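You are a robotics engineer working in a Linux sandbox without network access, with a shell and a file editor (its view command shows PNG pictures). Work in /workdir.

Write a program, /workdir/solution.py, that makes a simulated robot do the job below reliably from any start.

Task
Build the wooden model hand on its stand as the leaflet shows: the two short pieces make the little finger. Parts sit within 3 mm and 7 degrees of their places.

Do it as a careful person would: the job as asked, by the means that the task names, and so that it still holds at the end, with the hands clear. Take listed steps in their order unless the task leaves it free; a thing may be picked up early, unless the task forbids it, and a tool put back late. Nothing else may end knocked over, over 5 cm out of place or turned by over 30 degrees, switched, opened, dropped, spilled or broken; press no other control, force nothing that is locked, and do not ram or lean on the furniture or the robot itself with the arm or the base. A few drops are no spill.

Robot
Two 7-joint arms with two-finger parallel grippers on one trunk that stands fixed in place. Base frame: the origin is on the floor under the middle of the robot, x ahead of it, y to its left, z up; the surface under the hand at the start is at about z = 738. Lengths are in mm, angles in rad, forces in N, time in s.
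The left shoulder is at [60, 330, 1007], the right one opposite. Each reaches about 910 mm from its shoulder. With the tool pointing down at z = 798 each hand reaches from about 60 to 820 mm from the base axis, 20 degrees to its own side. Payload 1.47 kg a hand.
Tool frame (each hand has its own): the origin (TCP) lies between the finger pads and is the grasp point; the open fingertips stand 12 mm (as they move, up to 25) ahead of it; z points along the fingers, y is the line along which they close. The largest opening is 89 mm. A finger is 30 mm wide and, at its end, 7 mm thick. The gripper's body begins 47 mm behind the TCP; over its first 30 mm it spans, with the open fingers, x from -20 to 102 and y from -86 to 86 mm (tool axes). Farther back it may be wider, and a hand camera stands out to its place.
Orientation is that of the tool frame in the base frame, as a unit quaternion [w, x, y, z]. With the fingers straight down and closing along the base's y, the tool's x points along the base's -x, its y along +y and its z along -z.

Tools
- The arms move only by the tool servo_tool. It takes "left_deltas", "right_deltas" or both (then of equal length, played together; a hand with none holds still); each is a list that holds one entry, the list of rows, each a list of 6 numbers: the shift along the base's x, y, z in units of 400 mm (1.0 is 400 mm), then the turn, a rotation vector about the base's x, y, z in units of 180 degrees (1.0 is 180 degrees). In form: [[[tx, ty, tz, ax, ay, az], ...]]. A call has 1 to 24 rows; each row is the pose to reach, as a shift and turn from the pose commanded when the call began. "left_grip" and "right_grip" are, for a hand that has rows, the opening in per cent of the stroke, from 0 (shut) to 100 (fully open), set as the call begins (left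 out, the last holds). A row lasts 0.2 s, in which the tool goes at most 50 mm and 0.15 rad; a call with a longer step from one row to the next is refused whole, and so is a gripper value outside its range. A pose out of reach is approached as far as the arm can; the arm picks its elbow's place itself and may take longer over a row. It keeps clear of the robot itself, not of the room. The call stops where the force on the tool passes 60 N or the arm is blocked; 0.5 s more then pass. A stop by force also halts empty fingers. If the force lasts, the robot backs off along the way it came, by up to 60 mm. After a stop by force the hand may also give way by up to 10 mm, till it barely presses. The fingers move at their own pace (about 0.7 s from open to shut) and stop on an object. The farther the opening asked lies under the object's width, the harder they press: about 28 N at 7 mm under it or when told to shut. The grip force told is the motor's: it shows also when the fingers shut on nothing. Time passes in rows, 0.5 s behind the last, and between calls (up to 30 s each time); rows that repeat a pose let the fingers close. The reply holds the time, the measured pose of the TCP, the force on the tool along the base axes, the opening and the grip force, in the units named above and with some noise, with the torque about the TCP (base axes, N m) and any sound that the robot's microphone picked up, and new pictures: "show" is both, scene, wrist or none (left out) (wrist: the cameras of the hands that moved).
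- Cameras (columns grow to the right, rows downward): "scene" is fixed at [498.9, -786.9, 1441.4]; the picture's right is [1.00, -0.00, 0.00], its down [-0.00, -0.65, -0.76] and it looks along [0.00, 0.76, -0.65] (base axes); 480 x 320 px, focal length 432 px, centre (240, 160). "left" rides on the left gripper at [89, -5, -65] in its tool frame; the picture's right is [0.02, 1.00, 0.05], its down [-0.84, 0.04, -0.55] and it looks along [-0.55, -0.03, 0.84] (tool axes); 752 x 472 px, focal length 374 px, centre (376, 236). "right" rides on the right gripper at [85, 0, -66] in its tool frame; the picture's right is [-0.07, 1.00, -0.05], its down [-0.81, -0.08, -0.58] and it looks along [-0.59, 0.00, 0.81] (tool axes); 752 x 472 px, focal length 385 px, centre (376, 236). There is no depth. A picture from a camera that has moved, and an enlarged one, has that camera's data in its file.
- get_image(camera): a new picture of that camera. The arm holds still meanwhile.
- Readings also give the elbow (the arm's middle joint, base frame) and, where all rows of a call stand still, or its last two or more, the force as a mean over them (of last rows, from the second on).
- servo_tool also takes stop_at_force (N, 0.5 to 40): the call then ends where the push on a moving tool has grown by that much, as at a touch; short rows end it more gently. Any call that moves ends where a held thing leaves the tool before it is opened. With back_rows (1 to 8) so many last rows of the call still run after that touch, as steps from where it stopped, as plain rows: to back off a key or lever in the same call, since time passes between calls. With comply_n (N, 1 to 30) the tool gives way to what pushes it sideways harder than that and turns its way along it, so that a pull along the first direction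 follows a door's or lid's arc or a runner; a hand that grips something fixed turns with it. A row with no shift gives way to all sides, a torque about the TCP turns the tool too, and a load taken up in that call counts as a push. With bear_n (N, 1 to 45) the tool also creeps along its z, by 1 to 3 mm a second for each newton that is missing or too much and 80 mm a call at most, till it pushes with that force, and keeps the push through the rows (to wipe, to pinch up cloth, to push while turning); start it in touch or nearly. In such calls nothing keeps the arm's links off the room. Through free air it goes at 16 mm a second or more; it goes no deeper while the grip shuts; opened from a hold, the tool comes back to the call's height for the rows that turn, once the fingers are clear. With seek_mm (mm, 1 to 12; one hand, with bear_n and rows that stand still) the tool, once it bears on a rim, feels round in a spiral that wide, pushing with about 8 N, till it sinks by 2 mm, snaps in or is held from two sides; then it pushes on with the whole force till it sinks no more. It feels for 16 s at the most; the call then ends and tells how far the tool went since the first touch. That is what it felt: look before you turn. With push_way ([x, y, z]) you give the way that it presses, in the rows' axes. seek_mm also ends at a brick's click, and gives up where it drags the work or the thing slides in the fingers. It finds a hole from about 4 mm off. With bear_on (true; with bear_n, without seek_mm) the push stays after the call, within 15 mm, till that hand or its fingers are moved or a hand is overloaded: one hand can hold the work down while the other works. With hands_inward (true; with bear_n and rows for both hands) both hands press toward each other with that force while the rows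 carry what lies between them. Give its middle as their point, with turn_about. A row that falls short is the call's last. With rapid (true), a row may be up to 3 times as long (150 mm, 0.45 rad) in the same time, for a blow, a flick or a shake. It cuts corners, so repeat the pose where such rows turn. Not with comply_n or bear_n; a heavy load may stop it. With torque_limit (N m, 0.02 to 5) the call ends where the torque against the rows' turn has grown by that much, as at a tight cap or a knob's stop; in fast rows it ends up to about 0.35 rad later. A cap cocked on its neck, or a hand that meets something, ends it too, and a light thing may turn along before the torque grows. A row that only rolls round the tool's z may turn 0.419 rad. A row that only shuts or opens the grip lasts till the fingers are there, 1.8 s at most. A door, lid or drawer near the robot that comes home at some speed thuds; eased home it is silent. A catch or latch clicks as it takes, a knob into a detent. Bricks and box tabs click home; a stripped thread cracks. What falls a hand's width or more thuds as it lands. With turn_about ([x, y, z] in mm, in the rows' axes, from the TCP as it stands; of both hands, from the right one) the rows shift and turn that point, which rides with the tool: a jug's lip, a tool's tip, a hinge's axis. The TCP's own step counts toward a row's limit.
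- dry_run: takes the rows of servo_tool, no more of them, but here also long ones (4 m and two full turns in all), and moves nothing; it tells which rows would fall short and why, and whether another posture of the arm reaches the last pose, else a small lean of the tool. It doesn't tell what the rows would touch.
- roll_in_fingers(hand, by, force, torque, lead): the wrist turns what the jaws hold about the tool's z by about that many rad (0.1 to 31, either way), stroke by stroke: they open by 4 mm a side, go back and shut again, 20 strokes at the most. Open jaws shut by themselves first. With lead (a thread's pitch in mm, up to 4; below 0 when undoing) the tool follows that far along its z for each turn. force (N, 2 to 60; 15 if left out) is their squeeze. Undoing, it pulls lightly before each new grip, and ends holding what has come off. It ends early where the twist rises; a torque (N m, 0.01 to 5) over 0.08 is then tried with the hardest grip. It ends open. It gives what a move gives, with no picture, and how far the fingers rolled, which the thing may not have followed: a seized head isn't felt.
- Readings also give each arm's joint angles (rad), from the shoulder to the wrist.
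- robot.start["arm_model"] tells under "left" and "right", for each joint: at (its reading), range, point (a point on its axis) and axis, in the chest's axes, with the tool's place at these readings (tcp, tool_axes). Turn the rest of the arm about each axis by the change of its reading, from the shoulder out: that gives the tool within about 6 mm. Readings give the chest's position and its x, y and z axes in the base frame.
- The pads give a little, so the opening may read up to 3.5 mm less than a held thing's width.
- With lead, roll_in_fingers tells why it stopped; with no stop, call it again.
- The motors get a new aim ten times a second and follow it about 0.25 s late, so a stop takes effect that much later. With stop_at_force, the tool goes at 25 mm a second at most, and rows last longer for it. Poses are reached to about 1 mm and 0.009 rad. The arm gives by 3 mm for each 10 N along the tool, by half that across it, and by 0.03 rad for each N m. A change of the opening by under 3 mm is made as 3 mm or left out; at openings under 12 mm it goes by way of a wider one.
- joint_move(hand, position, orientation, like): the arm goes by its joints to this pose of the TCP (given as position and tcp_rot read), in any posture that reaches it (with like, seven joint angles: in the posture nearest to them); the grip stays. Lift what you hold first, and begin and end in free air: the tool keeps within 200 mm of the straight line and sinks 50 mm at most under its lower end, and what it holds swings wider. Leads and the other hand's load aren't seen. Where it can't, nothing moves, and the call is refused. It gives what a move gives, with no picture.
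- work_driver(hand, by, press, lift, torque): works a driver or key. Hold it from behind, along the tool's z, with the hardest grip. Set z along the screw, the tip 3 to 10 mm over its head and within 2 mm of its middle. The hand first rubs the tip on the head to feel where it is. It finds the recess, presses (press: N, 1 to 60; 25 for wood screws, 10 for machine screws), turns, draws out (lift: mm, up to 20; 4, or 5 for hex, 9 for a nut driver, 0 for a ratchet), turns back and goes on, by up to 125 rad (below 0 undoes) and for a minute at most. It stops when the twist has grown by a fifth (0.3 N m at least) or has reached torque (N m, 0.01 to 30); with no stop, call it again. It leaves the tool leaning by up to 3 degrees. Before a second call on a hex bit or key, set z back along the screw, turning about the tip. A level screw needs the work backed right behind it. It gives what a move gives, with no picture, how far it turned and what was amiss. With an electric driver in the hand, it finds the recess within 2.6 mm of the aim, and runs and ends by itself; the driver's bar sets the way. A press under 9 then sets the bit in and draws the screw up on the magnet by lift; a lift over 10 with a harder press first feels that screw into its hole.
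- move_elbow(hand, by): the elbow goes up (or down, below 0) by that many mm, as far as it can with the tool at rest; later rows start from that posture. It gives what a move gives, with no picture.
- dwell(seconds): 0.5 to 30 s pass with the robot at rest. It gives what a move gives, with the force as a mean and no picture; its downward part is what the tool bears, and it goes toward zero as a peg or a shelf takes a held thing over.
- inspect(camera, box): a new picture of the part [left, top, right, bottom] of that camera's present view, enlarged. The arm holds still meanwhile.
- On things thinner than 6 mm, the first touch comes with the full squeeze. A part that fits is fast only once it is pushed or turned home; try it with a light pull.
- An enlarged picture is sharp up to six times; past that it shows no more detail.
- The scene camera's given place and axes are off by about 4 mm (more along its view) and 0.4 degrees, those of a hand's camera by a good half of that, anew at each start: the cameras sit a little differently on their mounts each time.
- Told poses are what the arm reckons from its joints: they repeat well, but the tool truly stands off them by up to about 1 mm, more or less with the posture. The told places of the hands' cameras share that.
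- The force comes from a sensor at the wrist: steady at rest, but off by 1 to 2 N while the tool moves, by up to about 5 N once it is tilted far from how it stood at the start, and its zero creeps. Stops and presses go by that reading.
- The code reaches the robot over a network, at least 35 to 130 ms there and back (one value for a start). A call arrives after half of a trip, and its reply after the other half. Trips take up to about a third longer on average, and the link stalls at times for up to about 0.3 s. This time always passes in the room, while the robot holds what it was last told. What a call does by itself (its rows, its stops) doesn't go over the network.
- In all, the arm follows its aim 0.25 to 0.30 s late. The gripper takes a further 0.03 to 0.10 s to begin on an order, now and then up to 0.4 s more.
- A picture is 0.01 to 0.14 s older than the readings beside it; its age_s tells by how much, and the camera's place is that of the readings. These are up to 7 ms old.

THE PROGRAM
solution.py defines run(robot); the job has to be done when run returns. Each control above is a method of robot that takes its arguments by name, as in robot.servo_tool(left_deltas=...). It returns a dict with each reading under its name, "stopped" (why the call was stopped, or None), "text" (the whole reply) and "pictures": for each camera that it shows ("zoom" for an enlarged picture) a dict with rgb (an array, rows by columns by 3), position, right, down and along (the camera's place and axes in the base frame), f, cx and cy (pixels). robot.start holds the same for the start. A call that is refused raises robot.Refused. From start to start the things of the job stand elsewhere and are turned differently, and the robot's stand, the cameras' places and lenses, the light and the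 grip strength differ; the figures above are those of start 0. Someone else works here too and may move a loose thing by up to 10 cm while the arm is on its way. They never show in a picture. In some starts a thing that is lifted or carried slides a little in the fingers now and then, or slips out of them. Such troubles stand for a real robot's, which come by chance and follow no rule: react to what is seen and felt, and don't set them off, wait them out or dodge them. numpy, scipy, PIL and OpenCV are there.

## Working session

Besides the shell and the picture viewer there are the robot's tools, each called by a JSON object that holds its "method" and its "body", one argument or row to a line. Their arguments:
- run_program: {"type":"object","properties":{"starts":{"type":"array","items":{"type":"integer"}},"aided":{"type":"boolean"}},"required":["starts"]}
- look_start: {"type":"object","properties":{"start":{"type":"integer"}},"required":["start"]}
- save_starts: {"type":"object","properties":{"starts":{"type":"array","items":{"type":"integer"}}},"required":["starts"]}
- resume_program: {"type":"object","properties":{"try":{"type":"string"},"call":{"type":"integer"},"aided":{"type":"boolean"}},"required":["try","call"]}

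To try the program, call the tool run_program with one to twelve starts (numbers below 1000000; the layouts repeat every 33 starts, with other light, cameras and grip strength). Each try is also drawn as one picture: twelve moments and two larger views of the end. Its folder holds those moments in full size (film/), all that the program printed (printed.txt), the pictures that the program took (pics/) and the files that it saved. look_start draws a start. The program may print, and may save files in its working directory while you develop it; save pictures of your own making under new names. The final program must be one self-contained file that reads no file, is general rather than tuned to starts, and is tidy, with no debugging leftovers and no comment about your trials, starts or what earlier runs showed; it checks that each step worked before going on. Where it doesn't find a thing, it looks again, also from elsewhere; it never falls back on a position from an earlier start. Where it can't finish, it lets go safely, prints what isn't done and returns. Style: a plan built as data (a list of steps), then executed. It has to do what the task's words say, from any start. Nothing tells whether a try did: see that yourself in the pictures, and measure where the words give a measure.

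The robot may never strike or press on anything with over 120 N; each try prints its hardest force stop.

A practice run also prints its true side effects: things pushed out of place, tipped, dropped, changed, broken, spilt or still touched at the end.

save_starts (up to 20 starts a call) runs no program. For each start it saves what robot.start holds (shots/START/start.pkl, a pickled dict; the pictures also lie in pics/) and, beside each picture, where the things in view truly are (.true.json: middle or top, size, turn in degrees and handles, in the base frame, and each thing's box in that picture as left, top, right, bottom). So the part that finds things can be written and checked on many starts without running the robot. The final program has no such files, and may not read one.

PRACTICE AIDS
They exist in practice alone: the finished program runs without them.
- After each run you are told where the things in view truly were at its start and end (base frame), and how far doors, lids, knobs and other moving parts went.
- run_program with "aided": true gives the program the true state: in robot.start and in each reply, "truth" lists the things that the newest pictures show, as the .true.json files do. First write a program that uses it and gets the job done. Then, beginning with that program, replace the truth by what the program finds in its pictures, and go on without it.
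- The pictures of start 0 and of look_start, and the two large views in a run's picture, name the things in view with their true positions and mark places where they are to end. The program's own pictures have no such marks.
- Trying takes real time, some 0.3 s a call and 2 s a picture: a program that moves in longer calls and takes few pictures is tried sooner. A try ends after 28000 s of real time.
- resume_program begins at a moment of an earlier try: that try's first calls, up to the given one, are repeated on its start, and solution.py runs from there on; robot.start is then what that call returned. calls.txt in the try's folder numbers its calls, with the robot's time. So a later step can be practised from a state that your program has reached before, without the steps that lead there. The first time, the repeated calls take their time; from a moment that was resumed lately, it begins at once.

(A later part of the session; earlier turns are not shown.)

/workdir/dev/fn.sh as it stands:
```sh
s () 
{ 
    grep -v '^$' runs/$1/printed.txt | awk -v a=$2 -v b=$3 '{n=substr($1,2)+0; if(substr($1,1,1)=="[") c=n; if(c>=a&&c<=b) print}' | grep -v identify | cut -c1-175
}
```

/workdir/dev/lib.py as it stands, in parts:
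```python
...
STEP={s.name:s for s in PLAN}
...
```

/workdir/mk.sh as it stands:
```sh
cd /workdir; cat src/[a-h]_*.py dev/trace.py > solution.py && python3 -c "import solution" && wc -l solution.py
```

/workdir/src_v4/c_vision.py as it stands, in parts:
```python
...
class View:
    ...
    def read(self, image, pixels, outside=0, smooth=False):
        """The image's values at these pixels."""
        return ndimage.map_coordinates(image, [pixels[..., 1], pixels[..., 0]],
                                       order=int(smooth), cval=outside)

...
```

```bash
cd /workdir && python3 dev/sum.py 23 | grep == | cut -c1-250; cat > dev/probe.py <<'E'
import sys,re
for d in sys.argv[1:]:
    print('==',d); out=''
    for l in open(d+'/printed.txt'):
        if not l.strip(): continue
        n=l.split()[0][1:]
        if 'CHOOSE' in l: out+='\n'+n+' '+re.search(r'CHOOSE (.*?) (left|right)',l).group(0)[7:].replace("finger's ",'')+' z'+re.search(r'z\[ ?(\S+)',l).group(1)
        elif 'TILT' in l: out+=' T'+l.split('TILT')[1].strip().replace(' ','/')
        elif '  home' in l: out+=' h%.0f'%float(l.split('[')[2].split()[1])
        elif ' watch ' in l: out+=' w' if 'True' in l else ' w!'
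        elif 'NOTE' in l: out+=' N'+l.split('NOTE')[1].strip().replace(' ','')
        elif ' PUT ' in l: out+=' P' if 'None' not in l else ' R'
        elif 'SOUND' in l or 'left the tool' in l: out+=' <'+n+l.split(']',1)[1].strip()[:70]+'>'
        elif not l.startswith(('[',' ')): out+=' {'+l.strip()[-50:]+'}'
    print(out)
E
python3 dev/probe.py runs/023_*
```

```text
== 023_start297 [554 t798 c142] END The hand is built. | surveys 1 merit 1.29 id 0.90@63 pick 0.73@66 held 0.29@77 base 0.72@404 sits 0.63@317 rests 1 watch 18
== 023_start299 [825 t1304 c329] END Not done: little finger's tip | surveys 7 merit 1.22 id 0.91@357 pick 0.78@288 held 0.00@605 base 0.78@86 sits 0.02@649 rests 0 watch 20
== 023_start302 [654 t969 c188] END The hand is built. | surveys 2 merit 1.24 id 0.74@421 pick 0.71@424 held 0.17@588 base 0.73@119 sits 0.07@411 rests 0 watch 21
== 023_start305 [790 t1188 c268] END Not done: little finger's tip | surveys 6 merit 1.28 id 0.89@706 pick 0.69@147 held 0.36@77 base 0.76@129 sits 0.09@696 rests 0 watch 21
== runs/023_start297

56 palm right z0. T9.1/1.3 P w P w h-0 N0.6mm0.1deg
100 thumb right z0. T5.1/3.8 P w w h0 N0.4mm0.6deg
144 index joint right z0.34 T7.6/1.8 P w P h-0 N0.4mm0.3deg
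186 middle joint right z0. T-3.2/3.5 P w h0 N0.3mm0.3deg
220 ring joint right z0. P h17 w h17 h17 h0 w N0.3mm0.4deg
272 little joint right z0. T8.5/4.6 P w P h0 w N0.4mm0.3deg
322 index tip right z0.34 P h16 w h16 h-0 w N0.4mm0.4deg
374 middle tip right z0.34 T7.9/3.8 P w P h-0 N1.3mm0.6deg
416 ring tip right z0.34 P h17 w h17 h16 h17 h16 h16 h16 h0 w N0.3mm0.4deg
479 little tip right z0. T-8.6/0.8 R w w h1
518 little tip right z0. P h-0 N0.8mm0.4deg w {The hand is built.}
== runs/023_start299

52 palm left z-0.64 P h20 w h20 h21 h20 h20 h20 h20 h20 w h20 h21 h19 h20 h19 h19 h20 {: the palm does not go onto its place in this grip}
174 palm left z-0.34 P h19 w h20 h20 h20 h20 h20 h20 h0 w N0.5mm0.2deg
236 thumb right z0.34 T-7.9/1.6 P w P h0 N0.6mm2.4deg
277 index joint right z0.64 T2.6/3.9 P w h-0 N0.5mm0.2deg
313 middle joint left z0.34 T-4.7/1.1 P w h0 N0.4mm0.1deg
348 ring joint left z0.34 P h16 w h16 h16 h16 h16 h16 h-0 w N0.2mm0.4deg
410 little joint left z0.34 P h-0 N0.4mm0.3deg
442 index tip right z0.34 P h15 w h15 h15 h15 h16 h16 h-1 w N0.9mm0.2deg
503 middle tip left z0.64 T3.7/5.2 P w h0 N0.6mm0.3deg
538 ring tip left z0.34 T-3.1/0.3 P w h0 N0.3mm0.2deg
575 little tip right z0.87 T-8.2/2.8 P w P <606STOP joint_move None stopped (right hand): the held thing left the too> <606SOUND heard: thud> w {he short tip does not sit in the fingers as it did} w
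652 little tip left z0.73 { tip: the short tip had to be pushed into the open} w
694 little tip left z0.81 { tip: the short tip had to be pushed into the open} w
738 little tip left z0.74 { tip: the short tip had to be pushed into the open} w
782 little tip left z0.51 { tip: the short tip had to be pushed into the open} w {Not done: little finger's tip}
== runs/023_start302

53 palm left z-0.64 P h20 w h20 h-0 N0.4mm0.1deg
101 thumb right z0.87 T6.3/4.7 P w h0 N0.3mm1.3deg
136 index joint left z0.64 T-3.0/4.4 P w P h-0 N0.4mm0.6deg
174 middle joint left z0.87 P w h16 w h16 h0 w N0.3mm0.6deg
225 ring joint left z0.64 T-4.5/5.8 P w P w h0 N0.2mm0.3deg
272 little joint left z0.87 P h15 w w h16 h15 h16 h15 h15 h15 h16 w h15 h15 h15 h15 h15 h16 h16 {hort joint does not go onto its place in this grip} w
414 little joint left z-1. P w w h16 w h16 h16 h0 N0.4mm0.1deg
471 index tip right z0.87 P h14 w h14 h15 h15 h15 h-1 w N0.6mm0.6deg
531 middle tip left z0.87 T8.0/4.3 P w P h1 N0.4mm0.3deg
572 ring tip left z0.64 T8.8/3.0 P w P h-0 N0.5mm0.5deg
609 little tip left z0.87 T3.6/5.1 P w h-0 N0.6mm0.8deg w {The hand is built.}
== runs/023_start305

55 palm right z0.34 T-7.2/0.2 P w P h-0 N0.4mm0.3deg
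96 thumb right z0.34 T8.7/0.5 P w P h0 N0.9mm2.9deg
136 index joint right z0.64 P h15 w h15 h14 h15 h15 h-0 w N0.4mm0.6deg
194 middle joint right z0. T3.1/1.4 P h15 w h0 N0.2mm0.3deg
237 ring joint right z0. P h15 w w h15 h15 h15 h15 h15 h15 h15 w P h15 w h15 h15 h15 h15 h15 h-0 N0.2mm0.4deg
355 little joint left z0.34 P w w h15 w h15 h15 h15 h16 h4 N0.4mm0.1deg
415 index tip right z0.34 T4.7/0.2 P w h-0 N0.6mm0.1deg
453 middle tip right z0. T-2.6/5.5 P w h-0 N0.5mm0.1deg
490 ring tip right z0. P h15 w h15 h15 h15 h15 h-0 w N0.5mm0.2deg
550 little tip right z0. P <566STOP joint_move None stopped (right hand): the held thing left the too> <566SOUND heard: thud, thud> {r's tip: the short tip is no longer in the fingers} w
600 little tip right z-0.97 {'s tip: the fingers did not close on the short tip} w
651 little tip right z-0.97 {'s tip: the fingers did not close on the short tip} w
698 little tip right z-0.87 P <723STOP servo_tool 7 stopped in row 9 (right hand): the held thing left t> <723SOUND heard: thud> {r's tip: the short tip is no longer in the fingers} w {finger's tip: no grip on the short tip is in reach} w {Not done: little finger's tip}
```

```bash
cd /workdir && source dev/fn.sh; s 023_start299 575 830 | grep -v "slid\|calibrate_scene\|watch\|sits\|stand \[\|palm \[" | cut -c1-170; echo; s 023_start305 550 790 | grep -v "slid\|calibrate_scene\|watch\|sits\|stand \[\|palm \[" | cut -c1-170
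```

```text
[575 t810 c166]   NOTE 0.3 mm 0.2 deg
[575 t810 c169] CHOOSE little finger's tip right [782. -95. 745.] cost 2.8+0.3+2.2 tcp[-24.6   0.   29.1] z[ 0.87 -0.   -0.5 ] to [637.  74. 917.]
[587 t826 c170]   pick r short tip 0.92 e39 d[ 0.6  0.4 -0.5] r[ 0.  0. -0.]
[589 t830 c170] TILT -8.2 2.8
[589 t830 c170]  PUT little finger's tip open -2.1 cost 1.9 tcp[637.2  74.4 913.4] z[ 0.78 -0.51 -0.37] x [ 0.3 -0.2  0.9]
[595 t837 c172]   sight lrs short tip 0.31 e-5 d[ 0. -0. -0.] r[-0. -0.  0.] palm 0.88 e260 d[ 0.5  0.1 -0.1] r[-0.1  0.1  0.2]
[599 t842 c175]   sight lrs short tip 0.34 e-6 d[ 0.1 -0.1  0. ] r[-0. -0.  0.] palm 0.86 e363 d[ 0.6  0.4 -0.5] r[0.1 0.1 0.3]
[599 t842 c177]  PUT little finger's tip open -2.1 cost 2.4 tcp[638.2  74.  916.9] z[ 0.73 -0.47 -0.5 ] x [ 0.4 -0.3  0.9]
[605 t850 c178]   sight lrs short tip 0.00 e-27 d[-0.  0. -0.] r[-0.  0.  0.] palm 0.85 e245 d[ 0.4 -1.3 -0.9] r[-0.2  0.  -0.2]
[606 t854 c181]   STOP joint_move None stopped (right hand): the held thing left the tool; the commanded pose is now the measured one
[606 t854 c181]   SOUND heard: thud
[610 t856 c181]   sight lrs short tip 0.05 e-28 d[ 0.   0.  -0.1] r[ 0. -0.  0.] palm 0.85 e295 d[-0.3 -0.7  0. ] r[-0.2  0.1 -0. ]
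[614 t870 c184]   STOP servo_tool 4 stopped in row 20 (right hand): the force on the tool changed by as much as was asked; the commanded pose now lies on the row's line, 
little finger's tip: the short tip does not sit in the fingers as it did
[652 t929 c196] SURVEY table 743.4 
     short tip [743.  54. 752.] up -0.0 yaw -64 m1.36 s0.90
[652 t929 c201] CHOOSE little finger's tip left [759.  62. 753.] cost 0.9+1.7+1.7 tcp[17.7 24.3 25.6] z[ 0.73 -0.58  0.38] to [743.  34. 776.]
little finger's tip: the short tip had to be pushed into the open
[694 t1008 c216] SURVEY table 743.4 
     short tip [743.  84. 752.] up -0.0 yaw -64 m1.36 s0.88
[694 t1008 c243] CHOOSE little finger's tip left [759.  92. 753.] cost 0.9+0.5+0.5 tcp[-31.3  24.1  18.8] z[ 0.81 -0.58 -0.03] to [728. 112. 776.]
little finger's tip: the short tip had to be pushed into the open
[738 t1114 c261] SURVEY table 743.4 
     short tip [754.  49. 752.] up -0.0 yaw -84 m1.37 s0.89
[738 t1114 c266] CHOOSE little finger's tip left [772.  51. 753.] cost 0.9+0.4+0.4 tcp[17.7 23.8  9. ] z[ 0.74 -0.59 -0.32] to [764.  32. 776.]
little finger's tip: the short tip had to be pushed into the open
[782 t1198 c284] SURVEY table 743.4 
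     short tip [743.  79. 752.] up -0.0 yaw -76 m1.35 s0.86
[782 t1198 c314] CHOOSE little finger's tip left [761.  83. 753.] cost 0.6+1.8+1.8 tcp[21.4 26.5 22.3] z[ 0.51 -0.85  0.16] to [744.  57. 779.]
little finger's tip: the short tip had to be pushed into the open
[825 t1304 c329] SURVEY table 743.4 
     short tip [733. 112. 752.] up -0.0 yaw -37 m1.31 s0.84
Not done: little finger's tip
[825 t1304 c329] END

[550 t816 c184]   NOTE 0.5 mm 0.2 deg
[550 t816 c186] CHOOSE little finger's tip right [ 553. -289.  745.] cost 0.5+0.0+1.1 tcp[ 7.   0.  34.1] z[ 0. -0. -1.] to [643. -74. 914.]
[563 t835 c187]   pick r short tip 0.91 e48 d[ 0.3 -0.1 -0.2] r[ 0. -0.  0.]
[565 t839 c187]  PUT little finger's tip open -0.5 cost 1.2 tcp[642.3 -74.1 914. ] z[ 0. -0. -1.] x [-0.5  0.9 -0. ]
[566 t842 c187]   STOP joint_move None stopped (right hand): the held thing left the tool; the commanded pose is now the measured one
[566 t842 c187]   SOUND heard: thud, thud
little finger's tip: the short tip is no longer in the fingers
[600 t891 c199] SURVEY table 745.5 
     short tip [672.  54. 753.] up -0.0 yaw -45 m1.35 s0.88
[600 t891 c200] CHOOSE little finger's tip right [684.  66. 754.] cost 1.9+1.1+1.3 tcp[23.5  0.  23.2] z[-0.97 -0.   -0.26] to [630. -64. 902.]
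[611 t910 c202]   pick r short tip 0.92 e51 d[-0.  -0.3 -0.8] r[ 0.  0. -0.]
little finger's tip: the fingers did not close on the short tip
[651 t973 c215] SURVEY table 745.5 
     short tip [684.  51. 753.] up -0.0 yaw -49 m1.37 s0.88
[651 t973 c216] CHOOSE little finger's tip right [697.  62. 753.] cost 1.9+1.4+1.3 tcp[23.5  0.  23.2] z[-0.97 -0.   -0.26] to [630. -64. 902.]
[662 t990 c218]   pick r short tip 0.93 e51 d[-0.5  0.2 -0.4] r[-0.  -0.   0.2]
little finger's tip: the fingers did not close on the short tip
[698 t1045 c233] SURVEY table 745.5 
     short tip [684.  60. 753.] up -0.0 yaw -42 m1.34 s0.87
[698 t1045 c233] CHOOSE little finger's tip right [695.  72. 754.] cost 2.8+0.8+0.7 tcp[24.6  0.  27.8] z[-0.87 -0.   -0.5 ] to [629. -64. 907.]
[709 t1064 c236]   pick r short tip 0.93 e53 d[-0.2 -0.2 -0.6] r[-0. -0.  0.]
[711 t1069 c236]  PUT little finger's tip open -2.2 cost 0.7 tcp[628.6 -63.5 906. ] z[ 0.59 -0.63 -0.5 ] x [-0.3  0.4 -0.9]
[716 t1073 c237]   sight lrs short tip 0.85 e43 d[-0.2 -0.1  0. ] r[-0.   0.2  0. ] palm 0.88 e354 d[-0.2  0.4  0. ] r[-0.  0. -0.]
[721 t1078 c237]   sight lrs short tip 0.78 e20 d[-0.  -0.1  0. ] r[-0.  0. -0.] palm 0.91 e232 d[-0.2 -0.2  0.5] r[-0.   0.2  0. ]
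[721 t1078 c237]   above [ 0.53 13.98  0.  ] [-0.6, -0.9, -0.3]
[723 t1082 c237]   STOP servo_tool 7 stopped in row 9 (right hand): the held thing left the tool; the commanded pose is now the measured one
[723 t1082 c237]   SOUND heard: thud
little finger's tip: the short tip is no longer in the fingers
[758 t1134 c252] SURVEY table 745.5 
     short tip [ 859. -182.  753.] up -0.0 yaw 63 m1.34 s0.89
little finger's tip: no grip on the short tip is in reach
[790 t1188 c268] SURVEY table 745.5 
     short tip [ 859. -182.  753.] up -0.0 yaw 64 m1.53 s0.81
Not done: little finger's tip
[790 t1188 c268] END
```

View /workdir/runs/023_start299/film.png

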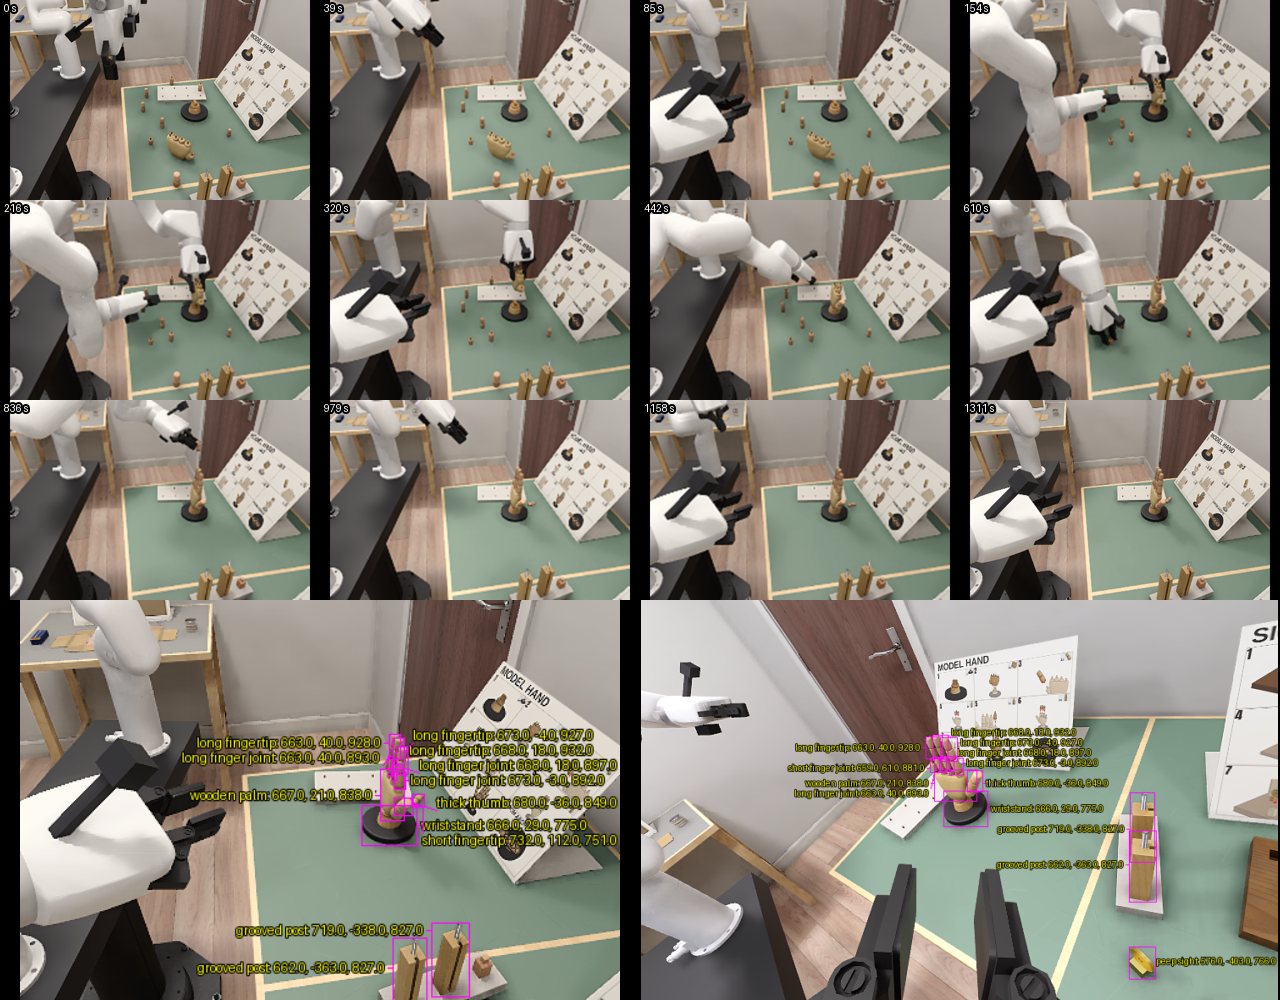

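```bash
cd /workdir && sed -n 1,62p src/b_shapes.py; cat > dev/gstat.py <<'E'
exec(open('/workdir/dev/lib.py').read())
import re,collections
T=collections.defaultdict(list)
for d in sorted(glob.glob('/workdir/runs/01[6-9]_*')+glob.glob('/workdir/runs/0[2-9]*')):
    cur=None
    for l in open(d+'/printed.txt'):
        m=re.search(r'CHOOSE (.*?) (left|right) .*cost ([\d.]+)\+.*tcp\[(.*?)\] z\[(.*?)\]',l)
        if m:
            k=STEP[m[1]].kind; tcp=np.array(m[4].split(),float); z=np.array(m[5].split(),float); cur=None
            if k=='palm' or abs(z[1])>.1: continue
            pitch=round(np.degrees(np.arctan2(z[0],-z[2]))/5)*5; p=np.radians(pitch); s=1 if pitch>-30 else -1
            over=s*tcp[0]+(25*abs(np.sin(p)) if s*pitch>=0 else 13*abs(np.sin(p)))+15*abs(np.cos(p))
            cur=['?',tcp[2]]; T[k,pitch,round(over*2)/2].append(cur); cur.append(m[3])
        elif cur and ' PUT ' in l and cur[0]=='?': cur[0]=re.search(r'open -?(\S+)',l)[1]
        elif cur and 'DROP' in l: cur=None
        elif cur and ('left the tool' in l or 'did not close' in l): cur[0]+='X'; cur=None
for k in sorted(T): print(k,'cost',sorted({c[2] for c in T[k]}),len(T[k]),' '.join(f'{a}*{n}' if n>1 else a for a,n in sorted(collections.Counter(c[0] for c in T[k]).items())))
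E
python3 dev/gstat.py | cut -c1-200
```

```text
# ------------------------------------------------------ shapes of the parts
# Every part is a union of convex solids, at the kit's nominal size, with its
# origin in the middle of its underside. The true size is measured as a factor.

Solid = namedtuple("Solid", "points look")


def loft(sections, power=2.0, count=40):
    """Points of oval sections, each given as (half width, half depth, height)."""
    a = np.linspace(0, 2 * np.pi, count, endpoint=False)
    c, s = (np.sign(v) * np.abs(v) ** (2 / power) for v in (np.cos(a), np.sin(a)))
    return np.vstack([np.c_[w * c, d * s, np.full(count, z)] for w, d, z in sections])


def turned(profile, place=np.eye(4), look="wood"):
    return Solid(carry(place, loft([(r, r, z) for r, z in profile])), look)


PEG_LENGTH = 11.5
TENON_LENGTH = 16.0


def peg(place):
    return turned([(2.9, 0), (2.9, 10.2), (1.7, PEG_LENGTH)], place, "peg")


def ball(r):
    return turned([(r - 2.35, 0), (r - 1.05, 2), (r - 0.45, 4.2), (r - 1.2, 8)])


def joint(r, length):
    body = [(r - 0.3, 8), (r, 9.2), (0.94 * r, length - 1.2), (0.82 * r, length)]
    return [ball(r), turned(body), peg(shift(length * Z))]


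def fingertip(r, waist, length):
    lower = [(r - 0.3, 8), (r, 9.2), (0.945 * r, waist - 1), (0.87 * r, waist)]
    ring = [(0.9 * r, waist), (0.875 * r, waist + 2), (0.825 * r, waist + 5)]
    upper = [(0.885 * r, waist + 5), (0.92 * r, waist + 6), (0.82 * r, length - 0.34 * r),
             (0.68 * r, length - 0.11 * r), (0.4 * r, length)]
    return [ball(r), turned(lower), turned(ring), turned(upper)]


SEATS = {
    "wrist": shift([0, 0, 46.2]),
    "thumb": shift([-50, 0, 36.6]) @ turn(-np.radians(35) * Y),
    "index": shift([-33, 0, 78.5]),
    "middle": shift([-11, 0, 83.5]),
    "ring": shift([11, 0, 79.5]),
    "little": shift([32.5, 0, 73.5]),
    "long joint": shift([0, 0, 35.4]),
    "short joint": shift([0, 0, 23.5]),
}
FINGERS = ("index", "middle", "ring", "little")


def palm():
    body = [(21.1, 12.6, 0), (23.8, 14.9, 2), (32.7, 16.7, 18), (40, 16, 36),
            (43.7, 13.5, 60), (42.8, 11.6, 70), (40.5, 9.3, 72)]
    root = [(7.1, -30), (12.6, -18), (11.8, -1.5), (10.7, 0)]
    knuckle = [(10.3, -12), (9.5, -0.9), (8.2, 0)]
    solids = [Solid(loft(body, 3.4), "wood"), turned(root, SEATS["thumb"]), peg(SEATS["thumb"])]
('long joint', 0, 11.5) cost ['0.0', '0.2'] 14 0.2*3 0.3*5 0.4*2 0.5 0.7 0.8*2
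('long joint', 0, 15.0) cost ['0.0'] 15 0.2 0.3*3 0.4 0.6*6 0.7 0.8 0.9 ?
('long joint', 0, 18.5) cost ['0.0', '0.1', '0.2', '0.3'] 37 0.0 0.1*3 0.2*5 0.3*8 0.4*2 0.5*3 0.6*3 0.7*4 0.8*4 0.9*2 1.0*2
('long joint', 20, 11.5) cost ['0.4', '0.5'] 7 0.4 0.6*2 0.7 0.8*2 1.3
('long joint', 20, 15.0) cost ['0.1', '0.3'] 4 0.1 0.4 0.7*2
('long joint', 20, 18.5) cost ['0.1', '0.3'] 13 0.3*2 0.4*2 0.5*2 0.6 0.7*3 0.9*2 ?
('long joint', 20, 22.0) cost ['0.2', '0.4', '0.5', '0.6'] 14 0.3 0.4*2 0.5 0.7*3 0.9*3 1.0*2 1.3 ?
('long joint', 40, 11.5) cost ['0.6', '0.7'] 18 0.5 0.6*3 0.7*2 0.8*7 1.0*2 1.2*2 1.3
('long joint', 40, 15.0) cost ['0.3'] 1 0.5
('long joint', 40, 18.5) cost ['0.2', '0.3', '0.6'] 15 0.1*4 0.3 0.4 0.5*5 0.7 0.8 1.0 1.2
('long joint', 40, 22.0) cost ['1.4'] 2 0.5 0.9
('long joint', 60, 15.0) cost ['0.8', '1.3'] 2 1.0*2
('long tip', -90, 4.5) cost ['1.6', '1.7'] 3 0.9 1.3 1.6
('long tip', -60, 4.5) cost ['2.8'] 1 2.2
('long tip', -20, 18.5) cost ['0.2'] 1 0.9
('long tip', 0, 11.5) cost ['0.0', '0.1'] 7 0.8*2 1.0*3 2.1 ?X
('long tip', 0, 15.0) cost ['0.0'] 6 0.9 1.1 1.2 1.3*2 1.4
('long tip', 0, 18.5) cost ['0.0', '0.1', '0.2'] 35 0.3 0.4 0.5*2 0.6*3 0.7*5 0.7X*2 0.8*4 0.9*2 1.0*3 1.1 1.2*2 1.3 1.4*2 1.6 1.8 1.9 2.0 ? ?X
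('long tip', 20, 11.5) cost ['0.4'] 4 1.7 2.0 2.0X 2.4
('long tip', 20, 15.0) cost ['0.1'] 5 1.6*2 1.9 2.1 2.3
('long tip', 20, 18.5) cost ['0.1'] 26 0.4 0.6 0.7 0.8*6 0.9*3 1.0*2 1.1*4 1.2*2 1.3*2 1.3X 1.4 1.8 1.9
('long tip', 20, 22.0) cost ['0.1', '0.3', '0.4', '0.5'] 15 0.9 1.2 1.6 1.7 1.8 1.9*3 2.0 2.2 2.3 2.4*2 ?*2
('long tip', 40, 11.5) cost ['0.6'] 11 1.5*2 1.7 1.8*5 1.9 2.0 2.2
('long tip', 40, 15.0) cost ['0.3', '0.4'] 5 0.8 0.9 2.0 2.2*2
('long tip', 40, 18.5) cost ['0.2'] 11 0.6 0.7*3 0.9 1.0*4 1.3*2
('long tip', 40, 22.0) cost ['1.2'] 1 1.8
('long tip', 60, 4.5) cost ['2.8'] 1 1.8
('long tip', 60, 8.0) cost ['1.2'] 1 1.8
('long tip', 60, 15.0) cost ['0.6'] 3 0.8 1.0*2
('long tip', 75, 4.5) cost ['1.8'] 1 2.1
('long tip', 90, 4.5) cost ['1.6'] 2 0.2 1.3
('short joint', -90, 4.5) cost ['2.7'] 1 0.5
('short joint', -20, 11.5) cost ['4.5'] 1 0.6
('short joint', -20, 15.0) cost ['2.3'] 5 0.4 0.6 0.8*3
('short joint', 0, 8.0) cost ['2.0', '2.1'] 2 0.5 0.7
('short joint', 0, 11.5) cost ['0.6', '0.8'] 4 0.2 0.3 0.6 ?
('short joint', 0, 18.5) cost ['0.5', '0.6', '0.7', '0.8', '0.9', '1.7'] 13 0.1 0.3*2 0.4*3 0.5*3 0.6*3 ?
('short joint', 0, 22.0) cost ['1.1', '1.2', '1.3', '2.1'] 6 0.4 0.5 0.7*2 0.8*2
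('short joint', 20, 4.5) cost ['3.5'] 1 0.7
('short joint', 20, 11.5) cost ['0.7', '0.8', '0.9', '1.0'] 11 0.0 0.1 0.2 0.3*3 0.4 0.5 0.6 0.9*2
('short joint', 40, 11.5) cost ['2.4'] 2 0.7*2
('short joint', 60, 11.5) cost ['1.9', '2.0'] 2 0.4 0.5
('short tip', -75, 4.5) cost ['1.9'] 2 ?X*2
('short tip', -60, 4.5) cost ['2.8'] 1 2.2X
('short tip', 0, 11.5) cost ['0.0', '0.1'] 6 0.3 0.5 0.6*2 0.7 1.1
('short tip', 0, 18.5) cost ['0.0', '0.1'] 14 0.1 0.3 0.5 0.6 0.7*4 0.8*2 0.9*3 1.1
('short tip', 0, 22.0) cost ['0.5', '0.6'] 6 0.5 0.5X 0.6 0.7*2 ?
('short tip', 20, 11.5) cost ['0.4'] 3 0.4 0.5 1.0
('short tip', 20, 15.0) cost ['0.1'] 1 0.5
('short tip', 40, 8.0) cost ['1.8', '1.9'] 2 1.6 1.9
('short tip', 40, 11.5) cost ['0.6'] 4 0.4 0.6 0.8 1.0
('short tip', 60, 4.5) cost ['2.8'] 2 2.1 2.1X
('short tip', 60, 11.5) cost ['1.0'] 1 1.0
('short tip', 90, 4.5) cost ['1.6'] 1 0.5
('thumb', 0, 15.0) cost ['0.0'] 8 1.2 1.3*2 1.4*2 1.5 1.7 2.2
('thumb', 20, 15.0) cost ['0.1'] 1 2.2
('thumb', 20, 18.5) cost ['0.1'] 9 0.9 1.0 1.3 1.4 2.3 2.4*2 2.6 ?
('thumb', 20, 22.0) cost ['0.1'] 2 0.9 1.2
('thumb', 40, 15.0) cost ['0.3'] 2 2.3 2.8
('thumb', 40, 18.5) cost ['0.2', '0.3'] 15 0.9*3 1.0*4 1.1 1.3*3 1.4 1.7X 1.9 2.6
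('thumb', 40, 22.0) cost ['0.2'] 3 0.4*2 0.7
('thumb', 60, 15.0) cost ['0.6', '0.9'] 3 1.6 2.5*2
('thumb', 60, 18.5) cost ['0.5'] 2 0.6 1.2
('thumb', 60, 22.0) cost ['0.5'] 3 1.2 1.8 ?
('thumb', 90, 4.5) cost ['1.6'] 2 2.0 2.4
('thumb', 110, 4.5) cost ['3.1'] 1 2.3
```

```bash
cd /workdir && sh mk.sh && wc -l src/*.py solution.py && cat src/f_planning.py
```

```text
2150 solution.py
    84 src/a_geometry.py
   219 src/b_shapes.py
   252 src/c_vision.py
   210 src/d_arms.py
   366 src/e_survey.py
   235 src/f_planning.py
   288 src/g_bench.py
   421 src/h_builder.py
  2150 solution.py
  4225 total
# ------------------------------------------------ grips, reaches and routes

HAND_MARGINS = np.array([0, 0, 0, 0, 2, 2, 2, 2, 6, 6, 8, 8, 10, 10, 10])
ARM_RADIUS = 70.0
AMPLE = 16.0
SPARE = 11.0
BACK_OFF = 80.0
LIFT = 80.0
LEVERS = np.array([600, 600, 450, 450, 280, 280, 110])

# A reach is the tool's pose at a place and three postures: those from which the loaded
# hand and the empty hand get there, and that at the place itself.
Place = namedtuple("Place", "cost pose up")
Reach = namedtuple("Reach", "cost place tool loaded empty there")
Move = namedtuple("Move", "cost part arm grip take give")


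def padded(points, radius):
    return np.c_[points, np.full(len(points), radius)]


class Room:
    """What an arm has to keep clear of: the table, and points with a radius each."""

    def __init__(self, table, clouds):
        cloud = np.float32(np.vstack(clouds))
        self.table, self.points, self.radii = table, cloud[:, :3].T.copy(), cloud[:, 3].copy()
        self.coarse = cloud[np.unique(np.int64(cloud[:, :3] // 12) @ [1, 1000, 1000000], return_index=True)[1]].T

    def gap(self, pose, groups):
        """The least distance, up to AMPLE, from groups of boxes with margins that ride on a pose."""
        lowest = min(np.min((boxes * pose[2, :3]).min(1).sum(1) - margins) for boxes, margins in groups)
        least = min(AMPLE, pose[2, 3] + lowest - self.table)
        if least < 0:
            return least
        local = np.float32(pose[:3, :3].T) @ (self.points - np.float32(pose[:3, 3:]))
        for boxes, margins in groups:
            low, high = np.float32(boxes).transpose(1, 0, 2)[..., None]
            outside = np.maximum(low.min(0) - local, local - high.max(0)).max(0)
            near = outside < self.radii + AMPLE + np.max(margins)
            over = np.maximum(low - local[:, near], local[:, near] - high)
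            gaps = np.linalg.norm(np.maximum(over, 0), axis=1) + np.minimum(over.max(1), 0)
            least = min(least, np.min((gaps - self.radii[near]).min(1, initial=np.inf) - margins))
        return least

    def hand_gap(self, tool, opening):
        boxes = hand_boxes(opening)
        return self.gap(tool, [(boxes[:4], HAND_MARGINS[:4]), (boxes[4:], HAND_MARGINS[4:])])

    def arm_gap(self, arm, joints):
        bones = np.float32(arm.skeleton(joints)[3:])
        gaps = np.linalg.norm(self.coarse[:3] - bones[..., None], axis=1) - self.coarse[3]
        return gaps.min(initial=bones[:, 2].min() - self.table) - ARM_RADIUS

    def postures(self, arm, tools):
        """The postures for those of the poses that are in reach and in free air."""
        for tool in tools:
            joints = arm.posture(tool) if self.hand_gap(tool, 40) >= AMPLE else None
            if joints is not None and self.arm_gap(arm, joints) >= AMPLE:
                yield joints

    def reach(self, arm, grip, place, least):
        """How the arm gets to a part at this place and away again with at least this gap, or None."""
        tool = place.pose @ grip.tool
        backed = [tool @ shift(-d * Z) for d in np.linspace(0, BACK_OFF, 4)]
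        lifted = [nudged(tool, d * place.up) for d in np.linspace(0, LIFT, 4)]
        gap = AMPLE
        for poses, opening in ((backed, grip.width + SPARE), (lifted, grip.width - 1.2)):
            for pose in poses:
                gap = min(gap, self.hand_gap(pose, opening))
                if gap < least:
                    return None
        postures = []
        for pose in (lifted[-1], backed[-1], tool):
            postures.append(arm.posture(pose))
            if postures[-1] is None or self.arm_gap(arm, postures[-1]) < 5:
                return None
        if np.ptp(postures, axis=0)[:6].max() > 0.8:
            return None
        return Reach(place.cost + arm.strain(tool) + max(0, 3 / gap - 0.4), place, tool, *postures)

    def best_reach(self, arm, grip, options, least, bound=np.inf):
        """The cheapest reach to one of the places that costs less than the bound, or None."""
        best, costs = None, rough_costs(arm, grip, options)
        for index in np.argsort(costs):
            if costs[index] >= bound:
                break
            reach = self.reach(arm, grip, options[index], max(least, 3 / (bound - costs[index] + 0.4)))
            if reach:
                best, bound = reach, reach.cost - 0.1
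        return best

    def clearance(self, arm, joints, load):
        """The least gap of arm, hand and load, which is a box in the frame of the held part."""
        tool = arm.frames(joints)[0]
        gap = min(self.hand_gap(tool, arm.opening), self.arm_gap(arm, joints))
        return min(gap, self.gap(tool @ inverse(arm.grip.tool), [(load, 0)])) if arm.held else gap

    def route(self, arm, goal, load, least):
        """Postures that lead to the goal by joint moves with at least this gap, or None."""
        start = arm.joints
        ends = [(end, self.clearance(arm, end, load)) for end in (start, goal)]
        stops = [start, goal]

        def clear(joints):
            needed = min(there - 1.5 + 0.08 * np.linalg.norm((joints - end) * LEVERS) for end, there in ends)
            return self.clearance(arm, joints, load) >= min(needed, least)

        @functools.lru_cache
        def free(a, b):
            way = np.linspace(stops[a], stops[b], int(np.linalg.norm((stops[b] - stops[a]) * LEVERS) / 20) + 3)
            tcp = np.array([arm.frames(joints)[0][:3, 3] for joints in np.linspace(way[0], way[-1], 7)])
            bulge = np.linalg.norm(tcp - np.linspace(tcp[0], tcp[-1], 7), axis=1).max()
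            sunk = tcp[[0, -1], 2].min() - tcp[:, 2].min()
            return bulge < 170 and sunk < 35 and all(map(clear, np.random.default_rng(0).permutation(way)))

        if free(0, 1):
            return [goal]
        stops += filter(clear, (arm.withdrawn(joints, self.table + height, pull) for joints in np.linspace(start, goal, 4)
                                for height in (120, 200, 290, 400) for pull in (0, 110, 220)))
        stops += filter(clear, arm.trail)
        spaced = np.array(stops) * LEVERS
        lengths = np.linalg.norm(spaced[:, None] - spaced, axis=2) + 150
        while True:
            path, before = [1], dijkstra(lengths, indices=0, return_predecessors=True)[1]
            if before[1] < 0:
                return None
            while path[0]:
                path.insert(0, before[path[0]])
            blocked = next((leg for leg in zip(path, path[1:]) if not free(*leg)), None)
            if not blocked:
                return [stops[index] for index in path[1:]]
            lengths[blocked] = lengths[blocked[::-1]] = np.inf


def pinches(width, low, high):
    """Grips on an upright stem that touch it between two heights."""
    tip = finger_reach(width)
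    pad = lattice([-15, 0, -38], [15, 0, 0], 1) + tip * Z
    usual = itertools.product(np.radians([-20, 0, 20, 40, 60, 75, 90]), (4.5, 8, 11.5, 15, 18.5, 22))
    awkward = itertools.product(np.radians([-110, -90, -75, -60, -40, 110, 120]), (4.5,))
    for pitch, overhang in (*usual, *awkward):
        tool = turn(-pitch * Y) @ turn(np.pi * X)
        across, _, heights = carry(tool, pad).T
        contact = across.max() - overhang if pitch > -0.5 else across.min() + overhang
        line = np.abs(across - contact) < 0.6
        tool = shift([-contact, 0, low - heights[line].min()]) @ tool
        length = min(np.ptp(heights[line]), high - low)
        x, _, z = carry(inverse(tool), (low + length / 2) * Z)
        inset = min(15 - abs(x), tip - z + 4)
        if length > 5:
            weakness = (max(0, 20 - length) / 9) ** 2 + (max(0, 13 - inset) / 7) ** 2
            yield Grip(0.5 * pitch ** 2 + weakness, tool, width)


def end_grips(length):
    """Grips that take a lying piece by its ends."""
    for tilt, offset, spin in itertools.product((0, 0.4, -0.4, 0.8, -0.8), (0, 11, -11), spins(2)):
        tool = (shift(length / 2 * Z) @ turn((tilt - np.pi / 2) * Z) @ turn(np.pi / 2 * X) @ spin
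                @ shift([offset, 0, 4 - finger_reach(length)]))
        yield Grip(6 + tilt ** 2 + abs(offset) / 10, tool, length)


@functools.lru_cache
def grips_on(kind, scale):
    if kind in PIECES:
        top = HEIGHT[kind] - (PEG_LENGTH if "joint" in kind else 2) - 1
        grips = [grip for share in (0.38, 0.27, 0.58)
                 for grip in pinches(*scale * np.array([2 * RADIUS[kind], share * HEIGHT[kind], top]))]
        return [*grips, *end_grips(scale * HEIGHT[kind])]
    grips = [Grip(cost, spin @ tool, width) for cost, tool, width in pinches(*scale * np.array([32, 37, 60]))
             for spin in spins(2)]
    for finger, dislike in (("middle", 3), ("thumb", 11)):
        foot = shift((scale - 1) * SEATS[finger][:3, 3]) @ SEATS[finger]
        grips += [Grip(cost + dislike, foot @ spin @ tool, width)
                  for cost, tool, width in pinches(*scale * np.array([5.8, 2.5, 10.2])) for spin in spins(12)]
    itself = Room(-np.inf, [padded(scale * SKIN[kind], 0)])
    return [grip for grip in grips if itself.hand_gap(grip.tool, grip.width + SPARE) > 1.2]


def pushers(part, way, scale):
    """Ways to set the shut fingertips just behind a lying part, as grips of no width."""
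    skin = part.points(SKIN, scale)
    fingers = lattice([-15, -6, -15], [15, 6, 0], 3) + finger_reach(0) * Z
    for lean, side, roll in itertools.product((0.15, 0.55, 0.95), spins(8), spins(4)):
        tool = turn(heading(way) * Z) @ side @ turn((np.pi - lean) * Y) @ roll
        tips = carry(tool, fingers)
        tips = tips[tips[:, 2] < tips[:, 2].min() + 11]
        offset = skin.mean(0) - tips.mean(0)
        offset += (np.min(skin @ way) - np.max((tips + offset) @ way) - 6) * way
        offset[2] = skin[:, 2].min() + 5 - tips[:, 2].min()
        yield Grip(lean, inverse(part.pose) @ shift(offset) @ tool, 0)


def places(kind, pose, preference=0.0):
    """The poses that a part cannot be told apart in; the pose itself is preferred by so much."""
    axis = pose[:3, 2]
    if kind in PIECES and abs(axis[2]) < 0.7:
        return [Place(abs(lean), pose @ turn(heading(pose[2]) * Z) @ spin, unit(Z + lean * axis))
                for spin in spins(2) for lean in (0, 0.5, -0.5)]
    return [Place(preference * (1 - spin[0, 0]), pose @ spin, axis if axis[2] > 0.7 else Z)
            for spin in spins(24 if kind in PIECES else 1)]


def rough_costs(arm, grip, options):
    return arm.strain(np.array([place.pose for place in options]) @ grip.tool) + [place.cost for place in options]


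class Access:
    """How each hand, with each grip, gets to a part at one of some places; worked out as needed."""

    def __init__(self, rooms, part, grips, options, least):
        self.rooms, self.part, self.options, self.least = rooms, part, options, least
        self.holds = list(itertools.product(rooms, grips))
        self.costs = np.array([grip.cost / 2 + rough_costs(arm, grip, options).min() + 0.25 for arm, grip in self.holds])
        self.reaches = {}

    def work_out(self, index):
        arm, grip = self.holds[index]
        reach = self.reaches[index] = self.rooms[arm].best_reach(arm, grip, self.options, self.least)
        self.costs[index] = grip.cost / 2 + reach.cost if reach else np.inf

    def move_to(self, goal):
        """About the cheapest way for one hand to bring the part from here to the goal, or None."""
        while True:
            costs = self.costs + goal.costs
            index = costs.argmin()
            if np.isinf(costs[index]):
                return None
            if index in self.reaches and index in goal.reaches:
                return Move(costs[index], self.part, *self.holds[index], self.reaches[index], goal.reaches[index])
            (goal if index in self.reaches else self).work_out(index)

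    def possible(self):
        return bool(self.move_to(self))
```

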